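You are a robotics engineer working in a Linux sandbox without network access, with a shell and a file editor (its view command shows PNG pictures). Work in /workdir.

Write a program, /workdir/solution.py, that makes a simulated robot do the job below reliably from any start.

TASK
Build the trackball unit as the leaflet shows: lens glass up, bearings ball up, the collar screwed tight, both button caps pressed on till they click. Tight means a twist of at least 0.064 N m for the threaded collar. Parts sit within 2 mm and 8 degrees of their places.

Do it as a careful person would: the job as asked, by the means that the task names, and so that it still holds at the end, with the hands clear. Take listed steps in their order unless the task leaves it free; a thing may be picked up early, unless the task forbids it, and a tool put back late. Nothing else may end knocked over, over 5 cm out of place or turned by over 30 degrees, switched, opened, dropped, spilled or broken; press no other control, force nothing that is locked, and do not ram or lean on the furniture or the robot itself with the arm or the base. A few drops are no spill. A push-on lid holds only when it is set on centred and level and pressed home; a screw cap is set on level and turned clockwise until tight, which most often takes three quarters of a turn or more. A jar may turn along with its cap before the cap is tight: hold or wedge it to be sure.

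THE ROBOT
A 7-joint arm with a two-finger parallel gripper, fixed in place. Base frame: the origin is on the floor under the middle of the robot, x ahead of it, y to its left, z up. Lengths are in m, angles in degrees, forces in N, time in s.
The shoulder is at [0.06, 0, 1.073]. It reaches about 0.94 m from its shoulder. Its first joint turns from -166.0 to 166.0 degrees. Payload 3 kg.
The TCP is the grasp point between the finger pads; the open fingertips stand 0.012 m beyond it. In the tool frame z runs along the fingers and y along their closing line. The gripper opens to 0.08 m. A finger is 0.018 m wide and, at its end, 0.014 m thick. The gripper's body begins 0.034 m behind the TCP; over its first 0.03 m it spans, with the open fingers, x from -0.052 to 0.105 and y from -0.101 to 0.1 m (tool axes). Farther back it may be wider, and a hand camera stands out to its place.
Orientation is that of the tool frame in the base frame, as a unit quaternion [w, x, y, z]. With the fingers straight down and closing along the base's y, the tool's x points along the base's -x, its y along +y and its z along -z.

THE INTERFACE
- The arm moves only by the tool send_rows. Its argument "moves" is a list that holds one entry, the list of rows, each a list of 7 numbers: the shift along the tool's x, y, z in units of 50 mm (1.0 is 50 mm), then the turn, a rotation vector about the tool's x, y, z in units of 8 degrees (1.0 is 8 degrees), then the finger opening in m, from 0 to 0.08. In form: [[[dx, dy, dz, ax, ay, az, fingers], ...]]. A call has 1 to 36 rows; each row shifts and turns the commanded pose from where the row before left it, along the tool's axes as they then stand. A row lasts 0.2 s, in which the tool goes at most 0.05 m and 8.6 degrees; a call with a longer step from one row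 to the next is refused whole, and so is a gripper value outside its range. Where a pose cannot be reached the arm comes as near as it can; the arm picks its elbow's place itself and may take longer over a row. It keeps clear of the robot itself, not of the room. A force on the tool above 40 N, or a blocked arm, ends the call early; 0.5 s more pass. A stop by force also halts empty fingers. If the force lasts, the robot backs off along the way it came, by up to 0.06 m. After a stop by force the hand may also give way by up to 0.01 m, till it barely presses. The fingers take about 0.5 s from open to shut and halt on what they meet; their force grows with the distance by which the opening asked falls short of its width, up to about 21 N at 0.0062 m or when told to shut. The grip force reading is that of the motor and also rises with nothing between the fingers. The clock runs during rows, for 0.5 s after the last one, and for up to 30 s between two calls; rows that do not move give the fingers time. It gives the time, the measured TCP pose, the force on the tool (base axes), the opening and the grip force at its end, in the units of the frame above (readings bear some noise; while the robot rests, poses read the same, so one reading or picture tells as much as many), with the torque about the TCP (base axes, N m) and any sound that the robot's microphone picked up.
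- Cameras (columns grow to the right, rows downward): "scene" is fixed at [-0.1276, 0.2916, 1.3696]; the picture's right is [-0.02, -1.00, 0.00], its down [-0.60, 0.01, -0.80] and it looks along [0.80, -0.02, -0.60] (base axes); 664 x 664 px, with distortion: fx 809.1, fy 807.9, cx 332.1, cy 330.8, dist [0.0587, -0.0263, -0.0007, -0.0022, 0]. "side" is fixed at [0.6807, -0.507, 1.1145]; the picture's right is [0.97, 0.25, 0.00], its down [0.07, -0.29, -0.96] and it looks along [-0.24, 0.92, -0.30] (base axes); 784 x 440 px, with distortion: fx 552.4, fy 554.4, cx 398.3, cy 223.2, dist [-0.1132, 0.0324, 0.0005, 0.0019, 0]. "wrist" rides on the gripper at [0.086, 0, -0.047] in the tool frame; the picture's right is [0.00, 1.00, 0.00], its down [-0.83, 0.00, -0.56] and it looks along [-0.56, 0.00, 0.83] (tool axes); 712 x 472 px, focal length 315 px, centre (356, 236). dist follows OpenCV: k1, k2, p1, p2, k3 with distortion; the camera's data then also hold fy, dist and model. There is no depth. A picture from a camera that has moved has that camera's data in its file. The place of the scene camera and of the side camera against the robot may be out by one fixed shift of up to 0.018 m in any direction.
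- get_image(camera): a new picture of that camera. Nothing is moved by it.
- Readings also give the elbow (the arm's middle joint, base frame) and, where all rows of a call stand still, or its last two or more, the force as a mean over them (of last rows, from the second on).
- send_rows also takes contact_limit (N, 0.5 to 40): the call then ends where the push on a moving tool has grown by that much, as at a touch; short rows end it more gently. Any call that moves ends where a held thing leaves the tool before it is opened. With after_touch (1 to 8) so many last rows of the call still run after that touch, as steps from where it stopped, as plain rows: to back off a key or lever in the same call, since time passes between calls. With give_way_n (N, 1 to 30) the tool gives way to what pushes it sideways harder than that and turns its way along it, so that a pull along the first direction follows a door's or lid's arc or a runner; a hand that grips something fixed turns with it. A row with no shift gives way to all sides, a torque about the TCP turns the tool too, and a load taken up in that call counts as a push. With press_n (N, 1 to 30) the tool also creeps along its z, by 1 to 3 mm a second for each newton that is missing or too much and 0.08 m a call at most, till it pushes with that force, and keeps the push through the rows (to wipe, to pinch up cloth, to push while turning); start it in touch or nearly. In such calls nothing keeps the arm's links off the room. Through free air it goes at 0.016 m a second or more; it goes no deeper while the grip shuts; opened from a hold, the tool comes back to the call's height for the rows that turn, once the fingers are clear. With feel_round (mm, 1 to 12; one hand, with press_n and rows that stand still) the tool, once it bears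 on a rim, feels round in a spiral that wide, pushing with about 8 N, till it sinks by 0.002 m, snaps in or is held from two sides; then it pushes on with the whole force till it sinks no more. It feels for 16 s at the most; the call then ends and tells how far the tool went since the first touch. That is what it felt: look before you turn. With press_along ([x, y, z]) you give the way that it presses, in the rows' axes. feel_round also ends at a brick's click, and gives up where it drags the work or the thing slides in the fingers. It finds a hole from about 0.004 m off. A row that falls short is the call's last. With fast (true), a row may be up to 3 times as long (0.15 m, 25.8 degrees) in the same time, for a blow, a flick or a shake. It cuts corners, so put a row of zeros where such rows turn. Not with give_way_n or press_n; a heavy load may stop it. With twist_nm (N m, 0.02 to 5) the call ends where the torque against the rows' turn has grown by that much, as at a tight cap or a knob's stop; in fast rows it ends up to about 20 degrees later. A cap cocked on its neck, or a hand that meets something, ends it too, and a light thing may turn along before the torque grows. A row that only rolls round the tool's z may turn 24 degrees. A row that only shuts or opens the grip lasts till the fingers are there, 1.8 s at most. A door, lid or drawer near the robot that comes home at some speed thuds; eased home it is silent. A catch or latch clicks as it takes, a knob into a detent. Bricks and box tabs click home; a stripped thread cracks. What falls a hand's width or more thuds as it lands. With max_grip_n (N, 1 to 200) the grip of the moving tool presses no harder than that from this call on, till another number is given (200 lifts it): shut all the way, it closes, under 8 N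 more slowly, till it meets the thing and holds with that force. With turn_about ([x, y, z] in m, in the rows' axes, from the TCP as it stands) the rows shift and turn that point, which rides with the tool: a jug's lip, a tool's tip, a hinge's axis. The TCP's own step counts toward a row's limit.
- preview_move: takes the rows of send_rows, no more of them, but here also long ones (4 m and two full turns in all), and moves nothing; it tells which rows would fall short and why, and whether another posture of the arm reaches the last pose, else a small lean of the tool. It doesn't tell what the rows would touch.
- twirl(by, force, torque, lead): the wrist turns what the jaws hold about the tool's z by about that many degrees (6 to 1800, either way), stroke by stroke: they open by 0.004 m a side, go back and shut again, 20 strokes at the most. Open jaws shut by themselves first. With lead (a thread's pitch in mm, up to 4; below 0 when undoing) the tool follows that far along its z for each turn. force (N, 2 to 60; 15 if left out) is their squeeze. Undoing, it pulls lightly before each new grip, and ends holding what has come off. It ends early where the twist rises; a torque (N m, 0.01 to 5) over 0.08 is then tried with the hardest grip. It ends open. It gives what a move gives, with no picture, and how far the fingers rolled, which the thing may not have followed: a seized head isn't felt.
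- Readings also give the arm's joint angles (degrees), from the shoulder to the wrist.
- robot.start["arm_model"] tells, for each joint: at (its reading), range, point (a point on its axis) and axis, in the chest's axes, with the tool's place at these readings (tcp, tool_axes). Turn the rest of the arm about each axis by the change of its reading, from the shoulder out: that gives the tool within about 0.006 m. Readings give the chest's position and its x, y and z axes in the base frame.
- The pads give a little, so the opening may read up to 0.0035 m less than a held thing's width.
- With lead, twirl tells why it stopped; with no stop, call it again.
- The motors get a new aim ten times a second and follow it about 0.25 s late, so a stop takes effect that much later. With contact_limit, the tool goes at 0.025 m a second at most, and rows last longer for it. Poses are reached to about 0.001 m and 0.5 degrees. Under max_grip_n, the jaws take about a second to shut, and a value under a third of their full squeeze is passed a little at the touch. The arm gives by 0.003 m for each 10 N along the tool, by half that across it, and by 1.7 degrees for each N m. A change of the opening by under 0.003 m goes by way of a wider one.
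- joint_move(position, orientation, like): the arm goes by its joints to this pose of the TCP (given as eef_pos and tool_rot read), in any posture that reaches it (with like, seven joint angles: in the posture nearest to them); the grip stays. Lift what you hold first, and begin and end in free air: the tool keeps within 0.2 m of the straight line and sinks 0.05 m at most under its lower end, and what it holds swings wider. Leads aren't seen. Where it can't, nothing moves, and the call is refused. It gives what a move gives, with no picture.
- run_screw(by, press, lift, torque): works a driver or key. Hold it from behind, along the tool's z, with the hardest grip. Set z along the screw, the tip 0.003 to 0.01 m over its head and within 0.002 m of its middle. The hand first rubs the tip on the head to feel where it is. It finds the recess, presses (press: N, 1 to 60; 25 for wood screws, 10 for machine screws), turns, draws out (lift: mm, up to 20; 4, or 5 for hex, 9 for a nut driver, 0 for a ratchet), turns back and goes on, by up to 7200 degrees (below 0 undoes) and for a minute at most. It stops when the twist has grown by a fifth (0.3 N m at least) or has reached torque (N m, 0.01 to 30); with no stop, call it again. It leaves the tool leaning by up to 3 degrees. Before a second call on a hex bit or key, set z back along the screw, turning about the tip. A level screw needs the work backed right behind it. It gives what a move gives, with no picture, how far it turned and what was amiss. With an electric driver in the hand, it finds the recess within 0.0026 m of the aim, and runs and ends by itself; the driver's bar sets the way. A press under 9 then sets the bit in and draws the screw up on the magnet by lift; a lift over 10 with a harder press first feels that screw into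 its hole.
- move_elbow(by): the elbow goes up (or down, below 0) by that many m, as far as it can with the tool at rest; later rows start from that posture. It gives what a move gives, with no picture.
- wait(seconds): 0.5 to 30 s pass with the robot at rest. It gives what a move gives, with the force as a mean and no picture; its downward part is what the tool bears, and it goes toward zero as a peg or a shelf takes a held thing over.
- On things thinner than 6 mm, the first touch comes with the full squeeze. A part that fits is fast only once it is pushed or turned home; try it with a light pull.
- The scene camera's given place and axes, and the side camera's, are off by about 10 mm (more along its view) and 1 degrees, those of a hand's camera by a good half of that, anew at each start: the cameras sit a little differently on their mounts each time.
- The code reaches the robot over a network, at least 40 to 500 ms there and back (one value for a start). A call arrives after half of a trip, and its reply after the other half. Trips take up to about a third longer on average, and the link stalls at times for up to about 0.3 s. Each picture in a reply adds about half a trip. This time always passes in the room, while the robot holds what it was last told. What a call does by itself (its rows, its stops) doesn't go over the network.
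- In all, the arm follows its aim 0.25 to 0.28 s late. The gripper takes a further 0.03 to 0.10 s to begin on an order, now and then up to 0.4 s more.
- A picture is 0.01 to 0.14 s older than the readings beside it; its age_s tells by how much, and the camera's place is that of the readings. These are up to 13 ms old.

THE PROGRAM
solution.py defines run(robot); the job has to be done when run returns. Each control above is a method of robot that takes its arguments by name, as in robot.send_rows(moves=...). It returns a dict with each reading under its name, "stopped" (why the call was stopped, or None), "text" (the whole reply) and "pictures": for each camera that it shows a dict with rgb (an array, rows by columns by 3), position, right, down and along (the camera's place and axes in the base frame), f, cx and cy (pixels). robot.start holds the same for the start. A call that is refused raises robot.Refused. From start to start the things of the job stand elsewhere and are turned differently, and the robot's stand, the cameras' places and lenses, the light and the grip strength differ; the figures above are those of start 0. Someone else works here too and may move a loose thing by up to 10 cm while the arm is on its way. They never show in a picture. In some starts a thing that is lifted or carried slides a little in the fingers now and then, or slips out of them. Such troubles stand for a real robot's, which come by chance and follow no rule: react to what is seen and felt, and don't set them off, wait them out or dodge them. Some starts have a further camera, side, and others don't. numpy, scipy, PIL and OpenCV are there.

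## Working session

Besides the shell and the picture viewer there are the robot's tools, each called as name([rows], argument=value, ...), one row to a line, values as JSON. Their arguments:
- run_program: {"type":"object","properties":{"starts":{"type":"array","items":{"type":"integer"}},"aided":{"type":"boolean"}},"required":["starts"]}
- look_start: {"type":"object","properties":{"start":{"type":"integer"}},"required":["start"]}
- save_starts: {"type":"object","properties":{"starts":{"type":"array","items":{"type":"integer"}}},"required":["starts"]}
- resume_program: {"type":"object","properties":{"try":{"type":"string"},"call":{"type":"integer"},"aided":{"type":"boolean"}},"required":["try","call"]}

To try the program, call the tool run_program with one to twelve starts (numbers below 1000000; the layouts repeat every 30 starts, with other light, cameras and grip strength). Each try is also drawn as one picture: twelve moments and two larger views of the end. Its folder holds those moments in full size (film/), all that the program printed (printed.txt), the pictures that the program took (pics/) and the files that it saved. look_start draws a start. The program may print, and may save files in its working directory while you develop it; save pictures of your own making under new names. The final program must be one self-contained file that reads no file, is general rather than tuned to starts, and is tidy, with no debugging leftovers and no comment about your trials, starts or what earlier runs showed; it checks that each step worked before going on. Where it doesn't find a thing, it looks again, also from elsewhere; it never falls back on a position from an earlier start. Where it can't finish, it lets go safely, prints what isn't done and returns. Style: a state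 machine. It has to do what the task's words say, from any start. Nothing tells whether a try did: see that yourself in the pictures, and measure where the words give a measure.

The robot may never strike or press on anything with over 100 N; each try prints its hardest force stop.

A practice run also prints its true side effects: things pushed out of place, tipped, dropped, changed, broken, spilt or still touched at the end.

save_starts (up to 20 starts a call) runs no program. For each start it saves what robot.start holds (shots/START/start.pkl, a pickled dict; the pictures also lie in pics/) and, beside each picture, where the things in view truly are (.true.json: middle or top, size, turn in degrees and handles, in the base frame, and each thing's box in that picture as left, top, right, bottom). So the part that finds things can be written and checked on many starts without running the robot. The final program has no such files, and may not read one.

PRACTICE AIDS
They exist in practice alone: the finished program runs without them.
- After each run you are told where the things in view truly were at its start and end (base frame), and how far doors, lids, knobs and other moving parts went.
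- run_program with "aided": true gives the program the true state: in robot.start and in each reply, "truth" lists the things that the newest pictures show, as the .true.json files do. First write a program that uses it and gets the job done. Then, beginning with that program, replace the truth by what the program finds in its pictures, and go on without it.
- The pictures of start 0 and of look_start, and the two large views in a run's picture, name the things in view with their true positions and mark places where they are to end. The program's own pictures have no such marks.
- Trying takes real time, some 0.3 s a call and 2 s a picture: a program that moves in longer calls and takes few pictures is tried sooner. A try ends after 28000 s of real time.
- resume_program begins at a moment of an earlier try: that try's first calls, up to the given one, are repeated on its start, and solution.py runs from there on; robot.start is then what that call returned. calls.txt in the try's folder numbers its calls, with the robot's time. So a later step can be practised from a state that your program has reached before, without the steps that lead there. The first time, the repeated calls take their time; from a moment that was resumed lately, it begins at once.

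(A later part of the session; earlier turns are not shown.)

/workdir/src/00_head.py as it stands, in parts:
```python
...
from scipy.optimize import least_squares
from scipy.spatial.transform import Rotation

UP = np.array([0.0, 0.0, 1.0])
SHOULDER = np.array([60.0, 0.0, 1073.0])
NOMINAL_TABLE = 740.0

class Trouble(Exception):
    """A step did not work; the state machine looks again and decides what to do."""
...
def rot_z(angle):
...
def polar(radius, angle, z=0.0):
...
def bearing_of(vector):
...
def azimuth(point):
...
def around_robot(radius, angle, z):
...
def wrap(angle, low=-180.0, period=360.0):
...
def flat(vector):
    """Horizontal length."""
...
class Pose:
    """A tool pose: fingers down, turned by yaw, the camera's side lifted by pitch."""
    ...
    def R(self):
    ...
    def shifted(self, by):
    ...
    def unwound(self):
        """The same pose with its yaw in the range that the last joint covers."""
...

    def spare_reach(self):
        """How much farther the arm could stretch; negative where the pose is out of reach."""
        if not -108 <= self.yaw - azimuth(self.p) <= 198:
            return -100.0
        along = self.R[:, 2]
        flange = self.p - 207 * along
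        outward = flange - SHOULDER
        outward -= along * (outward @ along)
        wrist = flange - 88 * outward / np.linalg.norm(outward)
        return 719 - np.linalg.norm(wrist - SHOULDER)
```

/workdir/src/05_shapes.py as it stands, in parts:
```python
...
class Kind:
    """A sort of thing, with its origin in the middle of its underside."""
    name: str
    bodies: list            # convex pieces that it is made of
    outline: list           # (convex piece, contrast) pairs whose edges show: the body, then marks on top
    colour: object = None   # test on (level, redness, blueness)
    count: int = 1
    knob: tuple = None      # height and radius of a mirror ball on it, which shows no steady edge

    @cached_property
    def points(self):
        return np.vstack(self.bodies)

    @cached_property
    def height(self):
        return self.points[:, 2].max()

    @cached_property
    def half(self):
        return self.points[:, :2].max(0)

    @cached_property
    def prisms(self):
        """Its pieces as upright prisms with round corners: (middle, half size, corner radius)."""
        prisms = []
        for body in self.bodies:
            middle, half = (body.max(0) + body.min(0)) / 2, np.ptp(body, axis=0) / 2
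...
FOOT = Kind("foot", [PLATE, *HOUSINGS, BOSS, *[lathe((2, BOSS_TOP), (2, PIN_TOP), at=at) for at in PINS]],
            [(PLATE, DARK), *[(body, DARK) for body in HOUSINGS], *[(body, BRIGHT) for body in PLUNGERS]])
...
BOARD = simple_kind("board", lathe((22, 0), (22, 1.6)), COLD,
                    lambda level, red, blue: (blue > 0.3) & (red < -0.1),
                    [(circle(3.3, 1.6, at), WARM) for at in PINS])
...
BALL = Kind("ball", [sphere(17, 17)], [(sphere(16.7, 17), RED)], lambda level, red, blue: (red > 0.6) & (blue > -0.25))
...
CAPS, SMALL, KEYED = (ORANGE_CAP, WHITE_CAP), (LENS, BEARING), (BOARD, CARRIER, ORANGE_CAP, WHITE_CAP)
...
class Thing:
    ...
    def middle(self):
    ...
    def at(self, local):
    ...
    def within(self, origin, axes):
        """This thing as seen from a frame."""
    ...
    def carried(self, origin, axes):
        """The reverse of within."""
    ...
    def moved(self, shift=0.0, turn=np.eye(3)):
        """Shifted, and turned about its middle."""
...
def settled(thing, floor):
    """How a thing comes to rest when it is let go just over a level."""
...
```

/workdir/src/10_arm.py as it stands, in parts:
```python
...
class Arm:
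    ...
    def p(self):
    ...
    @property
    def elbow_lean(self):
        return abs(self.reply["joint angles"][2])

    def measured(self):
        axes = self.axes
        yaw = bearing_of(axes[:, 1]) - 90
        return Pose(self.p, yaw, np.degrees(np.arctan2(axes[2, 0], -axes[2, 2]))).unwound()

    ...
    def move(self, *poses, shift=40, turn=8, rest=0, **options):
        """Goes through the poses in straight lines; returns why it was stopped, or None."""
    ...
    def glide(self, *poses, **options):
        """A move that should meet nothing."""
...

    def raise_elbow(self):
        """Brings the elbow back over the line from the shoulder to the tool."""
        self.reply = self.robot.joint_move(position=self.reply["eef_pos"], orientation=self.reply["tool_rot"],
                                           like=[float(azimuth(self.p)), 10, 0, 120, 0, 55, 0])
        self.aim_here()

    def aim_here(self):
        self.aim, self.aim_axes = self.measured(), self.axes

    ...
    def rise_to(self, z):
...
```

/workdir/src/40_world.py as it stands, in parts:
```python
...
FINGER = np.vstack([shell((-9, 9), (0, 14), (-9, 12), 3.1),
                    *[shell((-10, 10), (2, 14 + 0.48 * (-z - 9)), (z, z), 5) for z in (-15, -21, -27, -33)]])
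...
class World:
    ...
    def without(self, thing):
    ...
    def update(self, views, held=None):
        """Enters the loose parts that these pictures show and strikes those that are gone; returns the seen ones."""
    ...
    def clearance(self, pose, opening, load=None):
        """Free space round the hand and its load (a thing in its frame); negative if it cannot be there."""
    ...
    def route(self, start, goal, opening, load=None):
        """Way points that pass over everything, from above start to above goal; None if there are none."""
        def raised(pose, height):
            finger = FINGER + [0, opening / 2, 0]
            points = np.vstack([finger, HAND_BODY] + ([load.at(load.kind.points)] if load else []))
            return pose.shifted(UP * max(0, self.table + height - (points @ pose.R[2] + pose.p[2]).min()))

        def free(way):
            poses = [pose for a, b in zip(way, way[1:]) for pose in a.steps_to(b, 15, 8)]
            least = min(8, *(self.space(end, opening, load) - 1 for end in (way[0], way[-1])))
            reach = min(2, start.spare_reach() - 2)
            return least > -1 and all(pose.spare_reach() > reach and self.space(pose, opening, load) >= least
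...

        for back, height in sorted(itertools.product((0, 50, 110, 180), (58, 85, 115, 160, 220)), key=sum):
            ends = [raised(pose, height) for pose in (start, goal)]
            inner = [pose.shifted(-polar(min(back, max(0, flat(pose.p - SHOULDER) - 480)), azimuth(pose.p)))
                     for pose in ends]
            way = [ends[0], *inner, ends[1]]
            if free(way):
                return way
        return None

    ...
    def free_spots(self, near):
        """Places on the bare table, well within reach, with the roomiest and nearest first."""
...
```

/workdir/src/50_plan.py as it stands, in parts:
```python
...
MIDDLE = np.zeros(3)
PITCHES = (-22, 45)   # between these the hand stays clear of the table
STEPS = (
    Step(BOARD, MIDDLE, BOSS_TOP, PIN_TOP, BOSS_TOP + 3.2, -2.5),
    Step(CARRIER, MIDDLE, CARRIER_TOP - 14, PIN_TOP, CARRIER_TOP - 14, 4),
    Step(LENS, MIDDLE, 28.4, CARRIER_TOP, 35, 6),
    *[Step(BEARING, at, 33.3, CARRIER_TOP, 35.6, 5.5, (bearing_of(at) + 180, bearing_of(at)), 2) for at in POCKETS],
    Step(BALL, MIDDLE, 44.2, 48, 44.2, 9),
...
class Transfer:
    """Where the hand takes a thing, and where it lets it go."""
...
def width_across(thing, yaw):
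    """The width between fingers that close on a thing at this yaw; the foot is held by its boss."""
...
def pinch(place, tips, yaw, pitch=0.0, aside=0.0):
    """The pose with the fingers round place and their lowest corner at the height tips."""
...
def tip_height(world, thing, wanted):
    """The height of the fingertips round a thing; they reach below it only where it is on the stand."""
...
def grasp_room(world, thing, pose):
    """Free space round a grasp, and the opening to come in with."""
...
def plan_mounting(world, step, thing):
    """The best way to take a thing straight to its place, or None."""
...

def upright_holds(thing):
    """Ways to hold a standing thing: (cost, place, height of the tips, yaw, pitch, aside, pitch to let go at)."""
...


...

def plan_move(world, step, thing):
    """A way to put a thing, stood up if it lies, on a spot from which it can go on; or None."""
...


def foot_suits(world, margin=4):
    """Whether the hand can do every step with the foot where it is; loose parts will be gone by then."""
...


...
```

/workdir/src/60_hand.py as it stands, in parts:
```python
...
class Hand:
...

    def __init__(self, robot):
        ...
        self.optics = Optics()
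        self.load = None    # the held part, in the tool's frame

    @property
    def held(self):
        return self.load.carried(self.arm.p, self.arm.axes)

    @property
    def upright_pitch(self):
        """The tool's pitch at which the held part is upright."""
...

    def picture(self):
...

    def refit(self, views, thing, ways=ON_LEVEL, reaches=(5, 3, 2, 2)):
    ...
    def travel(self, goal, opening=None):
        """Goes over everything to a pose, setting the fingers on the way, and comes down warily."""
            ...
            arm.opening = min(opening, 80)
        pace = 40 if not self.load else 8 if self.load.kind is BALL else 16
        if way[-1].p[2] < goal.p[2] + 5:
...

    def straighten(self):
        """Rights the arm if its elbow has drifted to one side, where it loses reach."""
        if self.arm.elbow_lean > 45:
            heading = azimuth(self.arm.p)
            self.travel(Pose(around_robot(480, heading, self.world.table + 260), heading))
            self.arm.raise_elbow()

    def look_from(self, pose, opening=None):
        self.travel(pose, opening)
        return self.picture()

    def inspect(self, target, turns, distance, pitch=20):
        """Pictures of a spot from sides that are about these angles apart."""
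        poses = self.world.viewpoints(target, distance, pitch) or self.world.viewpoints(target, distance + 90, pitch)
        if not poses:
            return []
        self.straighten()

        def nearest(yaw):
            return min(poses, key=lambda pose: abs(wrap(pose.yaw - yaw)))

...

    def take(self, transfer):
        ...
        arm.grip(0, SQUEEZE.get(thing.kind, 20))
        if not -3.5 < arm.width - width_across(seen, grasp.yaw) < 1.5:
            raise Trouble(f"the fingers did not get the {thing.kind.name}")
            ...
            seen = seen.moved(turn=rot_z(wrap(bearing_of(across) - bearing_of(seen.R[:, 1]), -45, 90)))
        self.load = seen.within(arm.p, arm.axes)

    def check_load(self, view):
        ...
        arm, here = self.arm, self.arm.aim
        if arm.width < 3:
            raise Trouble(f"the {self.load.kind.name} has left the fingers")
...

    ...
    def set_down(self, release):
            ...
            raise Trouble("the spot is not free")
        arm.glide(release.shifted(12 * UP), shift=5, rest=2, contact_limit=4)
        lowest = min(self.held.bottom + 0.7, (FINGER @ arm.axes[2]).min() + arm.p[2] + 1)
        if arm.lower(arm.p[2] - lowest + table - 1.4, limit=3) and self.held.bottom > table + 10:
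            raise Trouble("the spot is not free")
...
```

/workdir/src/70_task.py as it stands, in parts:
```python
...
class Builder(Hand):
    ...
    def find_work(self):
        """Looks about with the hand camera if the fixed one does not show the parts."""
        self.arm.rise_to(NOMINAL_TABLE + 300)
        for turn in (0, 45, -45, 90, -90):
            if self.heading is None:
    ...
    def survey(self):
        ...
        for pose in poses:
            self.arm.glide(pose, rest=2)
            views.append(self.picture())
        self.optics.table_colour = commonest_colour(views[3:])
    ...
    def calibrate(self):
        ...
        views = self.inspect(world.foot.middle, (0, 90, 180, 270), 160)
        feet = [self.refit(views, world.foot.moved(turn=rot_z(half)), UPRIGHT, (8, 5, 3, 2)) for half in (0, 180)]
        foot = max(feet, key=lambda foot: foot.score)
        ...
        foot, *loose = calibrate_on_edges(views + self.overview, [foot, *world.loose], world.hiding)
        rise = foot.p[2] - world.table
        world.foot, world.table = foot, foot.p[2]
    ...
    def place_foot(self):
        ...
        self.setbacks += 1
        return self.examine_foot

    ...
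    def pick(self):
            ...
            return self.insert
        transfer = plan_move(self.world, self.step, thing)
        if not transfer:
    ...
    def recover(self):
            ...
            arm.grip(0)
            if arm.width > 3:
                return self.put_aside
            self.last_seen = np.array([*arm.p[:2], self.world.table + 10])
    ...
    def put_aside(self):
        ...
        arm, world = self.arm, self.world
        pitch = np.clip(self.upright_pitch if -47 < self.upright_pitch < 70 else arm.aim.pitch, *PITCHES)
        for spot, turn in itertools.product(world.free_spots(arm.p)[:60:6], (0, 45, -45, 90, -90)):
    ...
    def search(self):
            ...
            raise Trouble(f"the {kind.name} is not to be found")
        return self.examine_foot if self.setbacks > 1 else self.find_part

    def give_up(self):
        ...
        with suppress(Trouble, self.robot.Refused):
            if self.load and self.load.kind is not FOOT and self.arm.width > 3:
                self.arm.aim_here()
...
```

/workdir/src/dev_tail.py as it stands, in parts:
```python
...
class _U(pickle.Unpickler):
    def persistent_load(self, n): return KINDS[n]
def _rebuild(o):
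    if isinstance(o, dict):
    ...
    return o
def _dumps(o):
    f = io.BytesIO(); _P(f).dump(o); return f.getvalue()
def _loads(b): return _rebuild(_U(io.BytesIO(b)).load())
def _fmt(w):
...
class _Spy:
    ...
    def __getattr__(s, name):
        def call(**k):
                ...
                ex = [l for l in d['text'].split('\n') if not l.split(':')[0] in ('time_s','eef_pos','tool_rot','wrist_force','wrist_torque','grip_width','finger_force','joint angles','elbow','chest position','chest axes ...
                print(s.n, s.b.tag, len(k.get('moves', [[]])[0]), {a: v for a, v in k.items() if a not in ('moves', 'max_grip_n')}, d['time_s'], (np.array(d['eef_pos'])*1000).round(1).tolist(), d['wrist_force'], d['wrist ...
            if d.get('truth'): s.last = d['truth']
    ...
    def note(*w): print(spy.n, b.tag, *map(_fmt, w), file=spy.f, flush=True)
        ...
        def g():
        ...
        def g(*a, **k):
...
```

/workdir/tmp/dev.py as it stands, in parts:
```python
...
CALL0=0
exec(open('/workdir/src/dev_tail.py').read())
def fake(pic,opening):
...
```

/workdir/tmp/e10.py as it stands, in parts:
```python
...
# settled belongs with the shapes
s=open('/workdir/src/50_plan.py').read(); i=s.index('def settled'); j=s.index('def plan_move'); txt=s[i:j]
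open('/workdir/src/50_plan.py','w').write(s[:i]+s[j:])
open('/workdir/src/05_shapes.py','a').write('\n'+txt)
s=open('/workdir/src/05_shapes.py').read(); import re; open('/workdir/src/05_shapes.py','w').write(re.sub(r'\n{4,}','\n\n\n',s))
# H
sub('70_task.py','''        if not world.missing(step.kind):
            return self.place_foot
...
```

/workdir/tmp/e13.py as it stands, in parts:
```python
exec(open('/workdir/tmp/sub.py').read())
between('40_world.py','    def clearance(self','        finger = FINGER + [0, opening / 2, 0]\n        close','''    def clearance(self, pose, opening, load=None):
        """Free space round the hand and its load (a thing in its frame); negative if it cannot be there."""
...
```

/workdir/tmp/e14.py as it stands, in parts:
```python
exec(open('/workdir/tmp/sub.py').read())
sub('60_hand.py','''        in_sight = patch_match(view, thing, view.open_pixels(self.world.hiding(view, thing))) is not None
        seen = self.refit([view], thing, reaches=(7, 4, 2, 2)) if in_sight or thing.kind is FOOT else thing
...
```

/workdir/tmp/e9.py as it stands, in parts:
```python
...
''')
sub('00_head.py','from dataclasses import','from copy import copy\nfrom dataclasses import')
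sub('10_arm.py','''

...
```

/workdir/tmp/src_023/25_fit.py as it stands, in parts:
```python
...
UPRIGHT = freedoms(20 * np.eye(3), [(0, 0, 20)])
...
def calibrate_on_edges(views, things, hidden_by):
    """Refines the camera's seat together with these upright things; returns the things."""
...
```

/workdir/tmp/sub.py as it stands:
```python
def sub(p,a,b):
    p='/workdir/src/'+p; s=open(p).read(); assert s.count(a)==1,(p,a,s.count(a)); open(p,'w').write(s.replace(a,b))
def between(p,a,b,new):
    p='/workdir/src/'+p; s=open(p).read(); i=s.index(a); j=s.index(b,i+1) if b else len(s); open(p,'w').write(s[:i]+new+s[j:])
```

View /workdir/tmp/a.png

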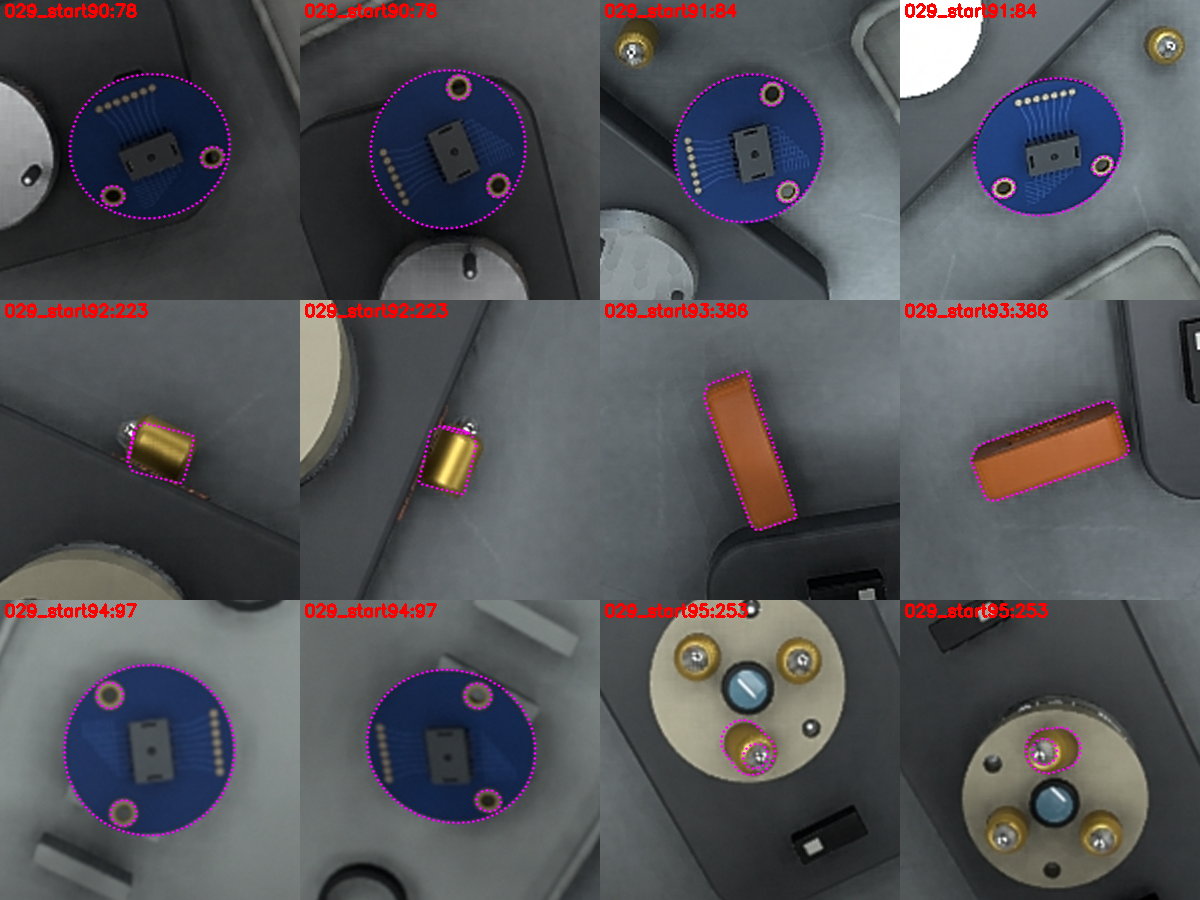

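```bash
cd /workdir; cat > tmp/e15.py <<'EOF'
exec(open('/workdir/tmp/sub.py').read())
sub('00_head.py','from scipy.spatial.transform','from scipy.spatial import ConvexHull, KDTree\nfrom scipy.spatial.transform')
between('00_head.py','    def spare_reach(self):',None,'''    def spare_reach(self):
        """How much farther the arm could stretch; negative where the pose is out of reach or may flip the wrist."""
        along = self.R[:, 2]
        flange = self.p - 207 * along - SHOULDER
        outward = flange - along * (flange @ along)
        wrist = flange - 88 * outward / np.linalg.norm(outward)
        span = np.linalg.norm(wrist)
        elbow_up = np.arccos(min(1, (FOREARM ** 2 + span ** 2 - UPPER_ARM ** 2) / (2 * FOREARM * span)))
        forearm_dip = np.degrees(np.arctan2(-wrist[2], flat(wrist)) + elbow_up) + 12
        bend = np.degrees(np.arctan2(-along[2], along @ polar(1, bearing_of(wrist)))) - forearm_dip
        if not -108 <= self.yaw - azimuth(self.p) <= 198 or abs(self.pitch) > 13 and bend < 4:
            return -100.0
        return UPPER_ARM + FOREARM - span
''')
sub('00_head.py','NOMINAL_TABLE = 740.0','UPPER_ARM, FOREARM = 326.5, 392.5\nNOMINAL_TABLE = 740.0')
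sub('05_shapes.py','''    @cached_property
    def height(self):''','''    @cached_property
    def skin(self):
        """Points all over its convex hull."""
        corners = self.points[ConvexHull(self.points).simplices].transpose(1, 0, 2)
        points = np.vstack([a + share * (b - a) for share in np.arange(0, 1, 0.04)
                            for a, b in itertools.permutations(corners, 2)])
        return points[np.unique(np.round(points), axis=0, return_index=True)[1]]

    @cached_property
    def height(self):''')
between('50_plan.py','def upright_holds','def plan_move','''def grip_flaw(thing, pose):
    """How far the fingers are from meeting a thing squarely, as a slope that friction has to bear."""
    local = (thing.at(thing.kind.skin) - pose.p) @ pose.R
    beyond_pads = np.maximum(abs(local[:, 0]) - 9, local[:, 2] - 12)
    held, near = local[beyond_pads < -0.7], local[beyond_pads < 1.3]
    if len(held) < 6:
        return np.inf
    across, spots = held[:, 1], held[:, ::2]
    skew = KDTree(spots[across > across.max() - 0.25]).query(spots[across < across.min() + 0.25])[0].min()
    return max(skew / max(np.ptp(across), 1), (np.ptp(near[:, 1]) - np.ptp(across)) / 4)


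def holds(world, thing):
    """Ways to hold a thing however it rests: (cost, what pinch takes, pitch to let go at).

    One that leans, lies or is upside down is best held so that the wrist can right it.
    """
    leans = 10 < thing.tilt < 170
    heading = bearing_of(thing.R[:, 2]) if leans else thing.yaw
    lowest = tip_height(world, thing, -3 if thing.kind is BOARD else 1.3)
    levels = sorted({max(thing.middle[2] - depth, lowest) for depth in (10, 6, 4, 2.5, 1, -1.5)})
    pitches, asides = (-22, -10, 0, 10, 20, 30, 45), (0, -6, 6, -11, 11)
    for turn, pitch, aside, tips in itertools.product(range(0, 360, 15), pitches, asides, levels):
        cost, end = abs(pitch) / 5 + abs(aside) + tips - levels[0], pitch
        if thing.tilt > 10 and (turn % 180 == 0 or not leans and thing.kind not in CAPS):
            righted = np.clip(pitch + (thing.tilt if turn % 360 == 180 else -thing.tilt), pitches[0], pitches[-1])
            left = thing.tilt - abs(righted - pitch)
            if left < 27 or (thing.tilt > 135 and left < 117):
                cost, end = cost + left / 4 - 60, righted
        if abs(aside - pitch / 5) < 11.5:
            place = thing.at(UP * 8.5) if thing.kind in SMALL and abs(thing.tilt - 90) < 45 else thing.middle
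            yield cost, (place, tips, heading + turn, pitch, aside), end


def moving_grasps(world, thing, count):
    """Grasps good enough to carry a thing to another spot: (pose, opening, pitch to let go at); best first."""
    grasps = []
    for cost, hold, end in sorted(holds(world, thing), key=lambda hold: hold[0]):
        grasp = pinch(*hold)
        flaw = grip_flaw(thing, grasp) if grasp.spare_reach() > 5 else np.inf
        room, opening = grasp_room(world, thing, grasp) if flaw < 0.4 else (0, 0)
        if room > 0.5:
            grasps.append((cost + 30 * flaw - 2 * min(room, 6) - min(grasp.spare_reach(), 25) / 5, grasp, opening, end))
        if len(grasps) == count:
            break
    return [grasp[1:] for grasp in sorted(grasps, key=lambda grasp: grasp[0])]


''')
between('50_plan.py','def plan_move','def foot_suits','''def plan_move(world, step, thing, tried=0):
    """A way to put a thing, stood up if it lies, on a spot from which it can go on; or None.

    The more ways have been tried, the farther down the list of grasps it begins.
    """
    others, grasps = world.without(thing), moving_grasps(world, thing, 30)
    grasps = grasps[3 * tried % max(len(grasps), 1):] + grasps
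    for (grasp, opening, pitch), spot in itertools.product(grasps[:6], others.free_spots(thing.p)[:60:6]):
        load = thing.within(grasp.p, grasp.R)
        for turn in sorted(range(-180, 180, 30), key=abs):
            release = Pose(np.zeros(3), grasp.yaw + turn + azimuth(spot) - azimuth(thing.p), pitch)
            turned = load.carried(release.p, release.R)
            lowest = min(turned.bottom, (FINGER @ release.R[2]).min() - 0.3)
            release = release.shifted([*(spot - turned.middle)[:2], spot[2] - lowest]).unwound()
            put = settled(load.carried(release.p, release.R), spot[2])
            after = replace(others, loose=others.loose + [put])
            if others.clearance(release, opening) > 0.5 and (
                    plan_mounting(after, step, put) if put.tilt < 10 else
                    any(first.pitch != last for first, _, last in moving_grasps(after, put, 1))):
                return Transfer(thing, grasp, opening, release)
    return None


''')
sub('70_task.py','plan_move(self.world, self.step, thing)','plan_move(self.world, self.step, thing, tried=max(0, self.setbacks - 5))')
sub('40_world.py','''        for back, height in sorted(itertools.product((0, 50, 110, 180), (58, 85, 115, 160, 220)), key=sum):
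            ends = [raised(pose, height) for pose in (start, goal)]
            inner = [pose.shifted(-polar(min(back, max(0, flat(pose.p - SHOULDER) - 480)), azimuth(pose.p)))
                     for pose in ends]
            way = [ends[0], *inner, ends[1]]
''','''        def drawn_in(pose, back, upright):
            pose = pose.shifted(-polar(min(back, max(0, flat(pose.p - SHOULDER) - 480)), azimuth(pose.p)))
            return replace(pose, pitch=0) if upright else pose

        options = itertools.product((58, 85, 115, 160, 220), (0, 50, 110, 180), (False, True))
        for height, back, upright in sorted(options, key=sum):
            ends = [raised(pose, height) for pose in (start, goal)]
            way = [ends[0], *(drawn_in(pose, back, upright) for pose in ends), ends[1]]
''')
# posture
between('10_arm.py','    def elbow_lean','    def measured','''    def twisted(self):
        """Whether the elbow or the wrist has drifted to where the arm loses reach."""
        angles = self.reply["joint angles"]
        return abs(angles[2]) > 48 or abs(angles[4]) > 105

''')
between('10_arm.py','    def raise_elbow','    def aim_here','''    def untwist(self, pose):
        """Goes to a pose by the joints, with the elbow up and the wrist straight."""
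        x, y, z, w = Rotation.from_matrix(pose.R).as_quat().tolist()
        self.reply = self.robot.joint_move(position=(pose.p / 1000).tolist(), orientation=[w, x, y, z],
                                           like=[float(azimuth(pose.p)), 5, 0, 130, 0, 45, 0])
        self.aim_here()

''')
between('60_hand.py','    def straighten','    def inspect','''    def straighten(self):
        """Gives a twisted arm its plain posture back, high over the table."""
        if self.arm.twisted:
            heading = azimuth(self.arm.p)
            home = Pose(around_robot(470, heading, self.world.table + 190), heading)
            with suppress(Trouble):
                self.travel(home)
            self.arm.untwist(home)

    def look_from(self, pose, opening=None):
        self.straighten()
        self.travel(pose, opening)
        return self.picture()

''')
sub('60_hand.py','''            return []
        self.straighten()
''','''            return []
''')
sub('60_hand.py','pace = 40 if not self.load else 8 if self.load.kind is BALL else 16','pace = 16 if self.load else 40')
sub('60_hand.py','''        self.load = None    # the held part, in the tool's frame
''','''        self.load = None        # the held part, in the tool's frame
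        self.load_width = 0.0
''')
sub('60_hand.py','''    @property
    def upright_pitch''','''    @property
    def holding(self):
        return bool(self.load) and self.arm.width > max(3, self.load_width - 7)

    @property
    def upright_pitch''')
sub('60_hand.py','''        if not -3.5 < arm.width - width_across(seen, grasp.yaw) < 1.5:''','''        if not -3.5 - 3 * (thing.tilt > 10) < arm.width - width_across(seen, grasp.yaw) < 1.5 + (thing.tilt > 10):''')
sub('60_hand.py','self.load = seen.within(arm.p, arm.axes)','self.load, self.load_width = seen.within(arm.p, arm.axes), arm.width')
sub('60_hand.py','        if arm.width < 3:','        if not self.holding:')
sub('60_hand.py','''        arm.glide(release.shifted(12 * UP), shift=5, rest=2, contact_limit=4)
''','''        arm.glide(release.shifted(24 * UP), shift=5, rest=2, contact_limit=4)
''')
sub('60_hand.py','self.held.bottom > table + 10','self.held.bottom > table + 15')
sub('70_task.py','''            if arm.width > 3:
                return self.put_aside''','''            if self.holding:
                return self.put_aside''')
sub('70_task.py','if self.load and self.load.kind is not FOOT and self.arm.width > 3:','if self.holding and self.load.kind is not FOOT:')
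sub('70_task.py','''        self.arm.rise_to(NOMINAL_TABLE + 300)
''','''        self.straighten()
        self.arm.rise_to(NOMINAL_TABLE + 300)
''')
sub('70_task.py','''            self.arm.glide(pose, rest=2)
            views.append''','''            self.arm.move(pose, rest=2)
            views.append''')
sub('70_task.py',"return self.examine_foot if self.setbacks > 1 else self.find_part","return self.examine_foot")
between('70_task.py','        feet = [self.refit(views, world.foot.moved(turn=rot_z(half)), UPRIGHT','        rise = foot.p[2]','''        foot = self.refit(views, world.foot, UPRIGHT, (8, 5, 3, 2))
        if foot.score < 0.3:
            world.foot = None
            raise Trouble("the foot is not where it was")
        world.foot = foot
        foot, *loose = calibrate_on_edges(views + self.overview, [foot, *world.loose], world.hiding)
        feet = [self.refit(views, foot.moved(turn=rot_z(half)), reaches=(2, 2)) for half in (0, 180)]
        self.note("feet", foot.score, feet[0].score, feet[1].score)
        foot = max(feet, key=lambda foot: foot.score)
''')
sub('70_task.py','pitch = np.clip(self.upright_pitch if -47 < self.upright_pitch < 70 else arm.aim.pitch, *PITCHES)','pitch = np.clip(self.upright_pitch if -47 < self.upright_pitch < 70 else arm.aim.pitch, PITCHES[0], PITCHES[-1])')
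sub('50_plan.py','PITCHES = (-22, 45)   # between these the hand stays clear of the table','PITCHES = (-22, -10, 0, 10, 20, 30, 45)   # at these the hand stays clear of the table')
sub('50_plan.py','''    pitches, asides = (-22, -10, 0, 10, 20, 30, 45), (0, -6, 6, -11, 11)
    for turn, pitch, aside, tips in itertools.product(range(0, 360, 15), pitches, asides, levels):''','''    for turn, pitch, aside, tips in itertools.product(range(0, 360, 15), PITCHES, (0, -6, 6, -11, 11), levels):''')
sub('50_plan.py','turn % 360 == 180 else -thing.tilt), pitches[0], pitches[-1])','turn == 180 else -thing.tilt), PITCHES[0], PITCHES[-1])')
sub('dev_tail.py',"'j3', d['joint angles'][2], ex","'j', [round(d['joint angles'][j]) for j in (2, 4, 5)], ex")
EOF
python3 tmp/e15.py; cat > tmp/t31.py <<'EOF'
# t31.py run:call ... : plans a move at a pick snapshot
exec(open('/workdir/tmp/dev.py').read())
for a in sys.argv[1:]:
    run,c=a.split(':'); c=int(c); L=pickle.load(open(glob.glob(f'/workdir/runs/{run}*/log.pkl')[0],'rb'))
    c=max(k for k in L['snaps'] if k<=c); st=_loads(L['snaps'][c]); t=st['target']; w=st['world']; w.top_view=_loads(L['top']); t0=time.time()
    G=moving_grasps(w,t,30); t1=time.time(); T=plan_move(w,STEPS[len(w.fitted)],t)
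    def d(g): return f"(turn {wrap(g.yaw-bearing_of(t.R[:,2])):.0f} pitch {g.pitch} tips {(FINGER@g.R[2]).min()+g.p[2]-t.middle[2]:.1f} flaw {grip_flaw(t,g):.2f} room {grasp_room(w,t,g)[0]:.1f})"
    print(a,t.kind.name,f'tilt {t.tilt:.0f}',len(G),f'{t1-t0:.1f}s {time.time()-t1:.1f}s',T and (d(T.grasp),round(T.release.pitch),round(T.release.yaw-azimuth(T.release.p))))
EOF
python3 tmp/t31.py 029_start90:78 029_start91:84 029_start92:223 029_start93:386 029_start94:97 029_start95:253 $(grep -h -B1 -E "pick:.* take" /dev/null) $(for r in 028_start89 029_start9{6,7,9} 023_start{78,82} 021_start{61,67,70,72}; do grep -E "pick:.*  load " runs/$r/dev.log | head -4 | awk -v r=$r '{print r":"$1}'; done)
```

```text
029_start90:78 board tilt 16 30 1.5s 1.3s ('(turn 30 pitch 0 tips -6.0 flaw 0.10 room 7.1)', 0, 31)
029_start91:84 board tilt 23 26 7.4s 8.8s ('(turn -180 pitch 30 tips 1.5 flaw 0.27 room 0.8)', 45, 90)
029_start92:223 bearing tilt 90 8 8.2s 7.1s ('(turn 75 pitch 0 tips -1.0 flaw 0.30 room 4.9)', 0, -29)
029_start93:386 orange cap tilt 90 30 3.9s 4.1s ('(turn 90 pitch 0 tips -8.6 flaw 0.01 room 6.0)', 0, 4)
029_start94:97 board tilt 14 30 3.7s 3.7s ('(turn -150 pitch 20 tips -4.0 flaw 0.08 room 6.0)', 20, 107)
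029_start95:253 bearing tilt 19 30 3.5s 5.9s None
028_start89:194 bearing tilt 90 30 0.3s 0.4s ('(turn -180 pitch -22 tips -3.7 flaw 0.00 room 8.6)', 45, 90)
028_start89:237 ball tilt 0 30 0.7s 0.6s ('(turn -119 pitch 30 tips -10.0 flaw 0.00 room 12.0)', 30, 117)
028_start89:312 collar tilt 90 30 0.2s 0.3s ('(turn 180 pitch -22 tips -6.0 flaw 0.00 room 5.4)', 45, -100)
028_start89:440 white cap tilt 0 30 0.2s 0.2s ('(turn -151 pitch 20 tips -4.6 flaw 0.00 room 6.1)', 20, 186)
029_start96:81 lens tilt 0 30 0.6s 0.6s ('(turn 60 pitch -10 tips -5.2 flaw 0.00 room 6.1)', -10, -36)
029_start96:166 bearing tilt 0 30 6.2s 5.3s ('(turn 46 pitch 0 tips -6.0 flaw 0.00 room 7.2)', 0, -24)
029_start96:211 bearing tilt 0 30 0.2s 0.5s ('(turn -103 pitch 20 tips -6.7 flaw 0.00 room 6.0)', 20, 183)
029_start96:214 bearing tilt 0 30 0.2s 0.4s ('(turn -103 pitch 20 tips -6.7 flaw 0.00 room 6.0)', 20, 183)
029_start97:130 bearing tilt 0 30 4.0s 4.2s ('(turn -145 pitch 0 tips 1.5 flaw 0.00 room 6.0)', 0, 158)
029_start97:204 bearing tilt 0 30 0.2s 0.2s ('(turn 62 pitch -10 tips -6.7 flaw 0.00 room 6.0)', -10, 1)
029_start97:249 bearing tilt 90 30 0.2s 0.5s ('(turn 105 pitch 0 tips -3.7 flaw 0.02 room 6.6)', 0, 53)
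029_start97:268 bearing tilt 90 30 0.2s 0.3s ('(turn -180 pitch -22 tips -3.7 flaw 0.00 room 8.6)', 45, 97)
029_start99:88 carrier tilt 26 30 0.2s 0.3s ('(turn 0 pitch 0 tips -10.0 flaw 0.00 room 12.0)', -22, 45)
029_start99:91 carrier tilt 26 30 0.2s 0.3s ('(turn 0 pitch 0 tips -10.0 flaw 0.00 room 12.0)', -22, 45)
029_start99:417 white cap tilt 168 30 1.5s 1.9s ('(turn -120 pitch 20 tips -6.0 flaw 0.03 room 9.7)', 20, -89)
029_start99:436 white cap tilt 90 30 0.3s 0.3s ('(turn -180 pitch -22 tips -8.7 flaw 0.00 room 5.9)', 45, -84)
023_start78:62 carrier tilt 0 30 0.4s 0.4s ('(turn -163 pitch 30 tips -5.7 flaw 0.00 room 6.0)', 30, 141)
023_start78:107 lens tilt 0 30 0.6s 0.8s ('(turn 67 pitch -10 tips -5.2 flaw 0.00 room 6.1)', -10, 19)
023_start78:202 bearing tilt 77 30 0.1s 0.2s ('(turn -180 pitch -10 tips -5.4 flaw 0.00 room 8.9)', 45, -38)
023_start78:226 bearing tilt 77 30 0.1s 0.2s ('(turn -180 pitch -10 tips -5.4 flaw 0.00 room 9.6)', 45, 85)
023_start82:183 bearing tilt 90 30 0.3s 0.5s ('(turn 0 pitch 45 tips -3.7 flaw 0.00 room 8.6)', -22, 45)
021_start61:140 lens tilt 90 30 0.4s 0.5s ('(turn -180 pitch 30 tips -4.6 flaw 0.00 room 8.0)', 30, 117)
021_start61:159 lens tilt 90 30 0.2s 0.3s ('(turn -180 pitch -22 tips -1.0 flaw 0.02 room 5.9)', 45, 86)
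021_start61:294 collar tilt 0 30 0.2s 0.4s ('(turn 27 pitch -22 tips -6.0 flaw 0.00 room 5.9)', -22, -5)
021_start67:117 bearing tilt 0 30 4.4s 3.9s ('(turn 46 pitch 0 tips 1.5 flaw 0.00 room 12.0)', 0, -11)
021_start67:178 bearing tilt 0 30 0.3s 0.4s ('(turn 62 pitch -10 tips -6.7 flaw 0.00 room 6.0)', -10, 2)
021_start67:295 orange cap tilt 0 30 0.5s 0.6s ('(turn 79 pitch -10 tips -4.6 flaw 0.00 room 3.9)', -10, 41)
021_start70:174 bearing tilt 0 30 5.1s 4.3s ('(turn 45 pitch -10 tips -1.0 flaw 0.00 room 6.0)', -10, -16)
021_start70:332 orange cap tilt 0 30 0.4s 0.4s ('(turn 151 pitch 0 tips -4.6 flaw 0.00 room 6.1)', 0, 110)
021_start72:358 white cap tilt 0 30 0.2s 0.2s ('(turn 75 pitch -10 tips -4.6 flaw 0.00 room 6.1)', -10, 46)
```

```bash
cd /workdir; cat > tmp/e16.py <<'EOF'
exec(open('/workdir/tmp/sub.py').read())
between('dev_tail.py','def _rebuild(o):','def _dumps','''def _rebuild(o, memo):
    if isinstance(o, dict):
        if id(o) in memo: return memo[id(o)]
        d = {k: _rebuild(v, memo) for k, v in o.items() if k != '_cls'}
        if '_cls' in o:
            x = object.__new__(globals()[o['_cls']]); x.__dict__.update(d); memo[id(o)] = x; return x
        return d
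    if isinstance(o, (list, tuple)): return type(o)(_rebuild(v, memo) for v in o)
    return o
''')
sub('dev_tail.py','_rebuild(_U(io.BytesIO(b)).load())','_rebuild(_U(io.BytesIO(b)).load(), {})')
EOF
python3 tmp/e16.py; python3 tmp/t31.py 029_start90:78 029_start91:84 029_start92:223 029_start93:386 029_start94:97 029_start95:253 029_start97:130 021_start67:117 029_start99:417 021_start61:159
```

```text
029_start90:78 board tilt 16 30 1.2s 1.4s ('(turn 30 pitch 0 tips -6.0 flaw 0.10 room 7.4)', 0, 31)
029_start91:84 board tilt 23 26 6.2s 6.2s ('(turn -180 pitch 30 tips 1.5 flaw 0.27 room 0.8)', 45, 90)
029_start92:223 bearing tilt 90 8 6.8s 7.1s ('(turn 75 pitch 0 tips -1.0 flaw 0.30 room 4.9)', 0, -29)
029_start93:386 orange cap tilt 90 30 4.1s 3.9s ('(turn 90 pitch 0 tips -8.6 flaw 0.01 room 7.0)', 0, 4)
029_start94:97 board tilt 14 30 3.9s 5.9s ('(turn -150 pitch 20 tips -4.0 flaw 0.08 room 6.0)', 20, 107)
029_start95:253 bearing tilt 19 30 4.0s 3.4s ('(turn -75 pitch 0 tips -1.0 flaw 0.15 room 12.0)', 0, 66)
029_start97:130 bearing tilt 0 30 4.3s 4.7s ('(turn -145 pitch 0 tips 1.5 flaw 0.00 room 6.7)', 0, 158)
021_start67:117 bearing tilt 0 30 4.1s 4.4s ('(turn 46 pitch 0 tips 1.5 flaw 0.00 room 12.0)', 0, -11)
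029_start99:417 white cap tilt 168 30 1.8s 2.3s ('(turn -120 pitch 20 tips -6.0 flaw 0.03 room 9.7)', 20, -89)
021_start61:159 lens tilt 90 30 0.2s 0.4s ('(turn -180 pitch -22 tips -1.0 flaw 0.02 room 5.9)', 45, 116)
```

```bash
cd /workdir; ls; wc -l src/*; cat mk.py; ls runs | tail -20
```

```text
mk.py
pics
runs
shots
solution.py
src
start0
tmp
   112 src/00_head.py
   202 src/05_shapes.py
   130 src/10_arm.py
   158 src/20_view.py
   127 src/25_fit.py
   282 src/30_find.py
   214 src/40_world.py
   203 src/50_plan.py
   172 src/60_hand.py
   423 src/70_task.py
    22 src/dev_survey.py
    85 src/dev_tail.py
  2130 total
"""mk.py [final | RUN CALL]: assembles solution.py"""
import os,glob,sys,re,pickle,base64
src='\n'.join(open(f).read().rstrip('\n')+'\n\n' for f in sorted(glob.glob('/workdir/src/[0-9]*.py'))).rstrip('\n')+'\n'
if sys.argv[1:]==['final']: src=re.sub(r'(?m)^ *self\.note\(.*\n','',src)
else:
    body=src[src.index('class Builder'):]
    states=sorted(set(re.findall(r'self\.(\w+)(?![\w(.\[])',body)+['find_work','give_up'])&set(re.findall(r'    def (\w+)\(self\):',body))-{'step','sunk_by','straighten'})
    tail=open('/workdir/src/dev_tail.py').read(); res='None'; c0=0
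    if sys.argv[1:]:
        ns={}; exec(src+'\nCALL0=0\n'+tail,ns)
        L=pickle.load(open(glob.glob(f'/workdir/runs/{sys.argv[1]}*/log.pkl')[0],'rb')); c0=int(sys.argv[2])
        st=ns['_loads'](L['snaps'][c0]); st['world'].top_view=ns['_loads'](L['top'])
        if sys.argv[3:]: st['_state']=sys.argv[3]
        tv=st['world'].top_view
        if tv is not None:
            tv.__dict__={k:v.astype('float32') for k,v in tv.__dict__.items() if k in ('points','level','red','blue')}
        pickle.dump(ns['_dumps'](st),open('/workdir/tmp/resume.pkl','wb'))
        import zlib
        res=f"base64.b64encode(__import__('zlib').decompress(base64.b64decode({base64.b64encode(zlib.compress(ns['_dumps'](st)))!r})))"
    src+=tail+f'FAULTS={os.environ.get("FAULTS",0)}\nWEIGHTS={os.environ.get("WEIGHTS",[1,1,1,.5,.5,.5,1.3,1.3,1,1])}\nSTATES={states!r}\nCALL0={c0}\nRESUME={res}\n'
open('/workdir/solution.py','w').write(src); compile(src,'solution.py','exec'); print(len(src))
023_start83
023_start84
023_start85
023_start86
023_start87
025_start85
027_start88
028_start88
028_start89
029_start88
029_start90
029_start91
029_start92
029_start93
029_start94
029_start95
029_start96
029_start97
029_start98
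029_start99
```

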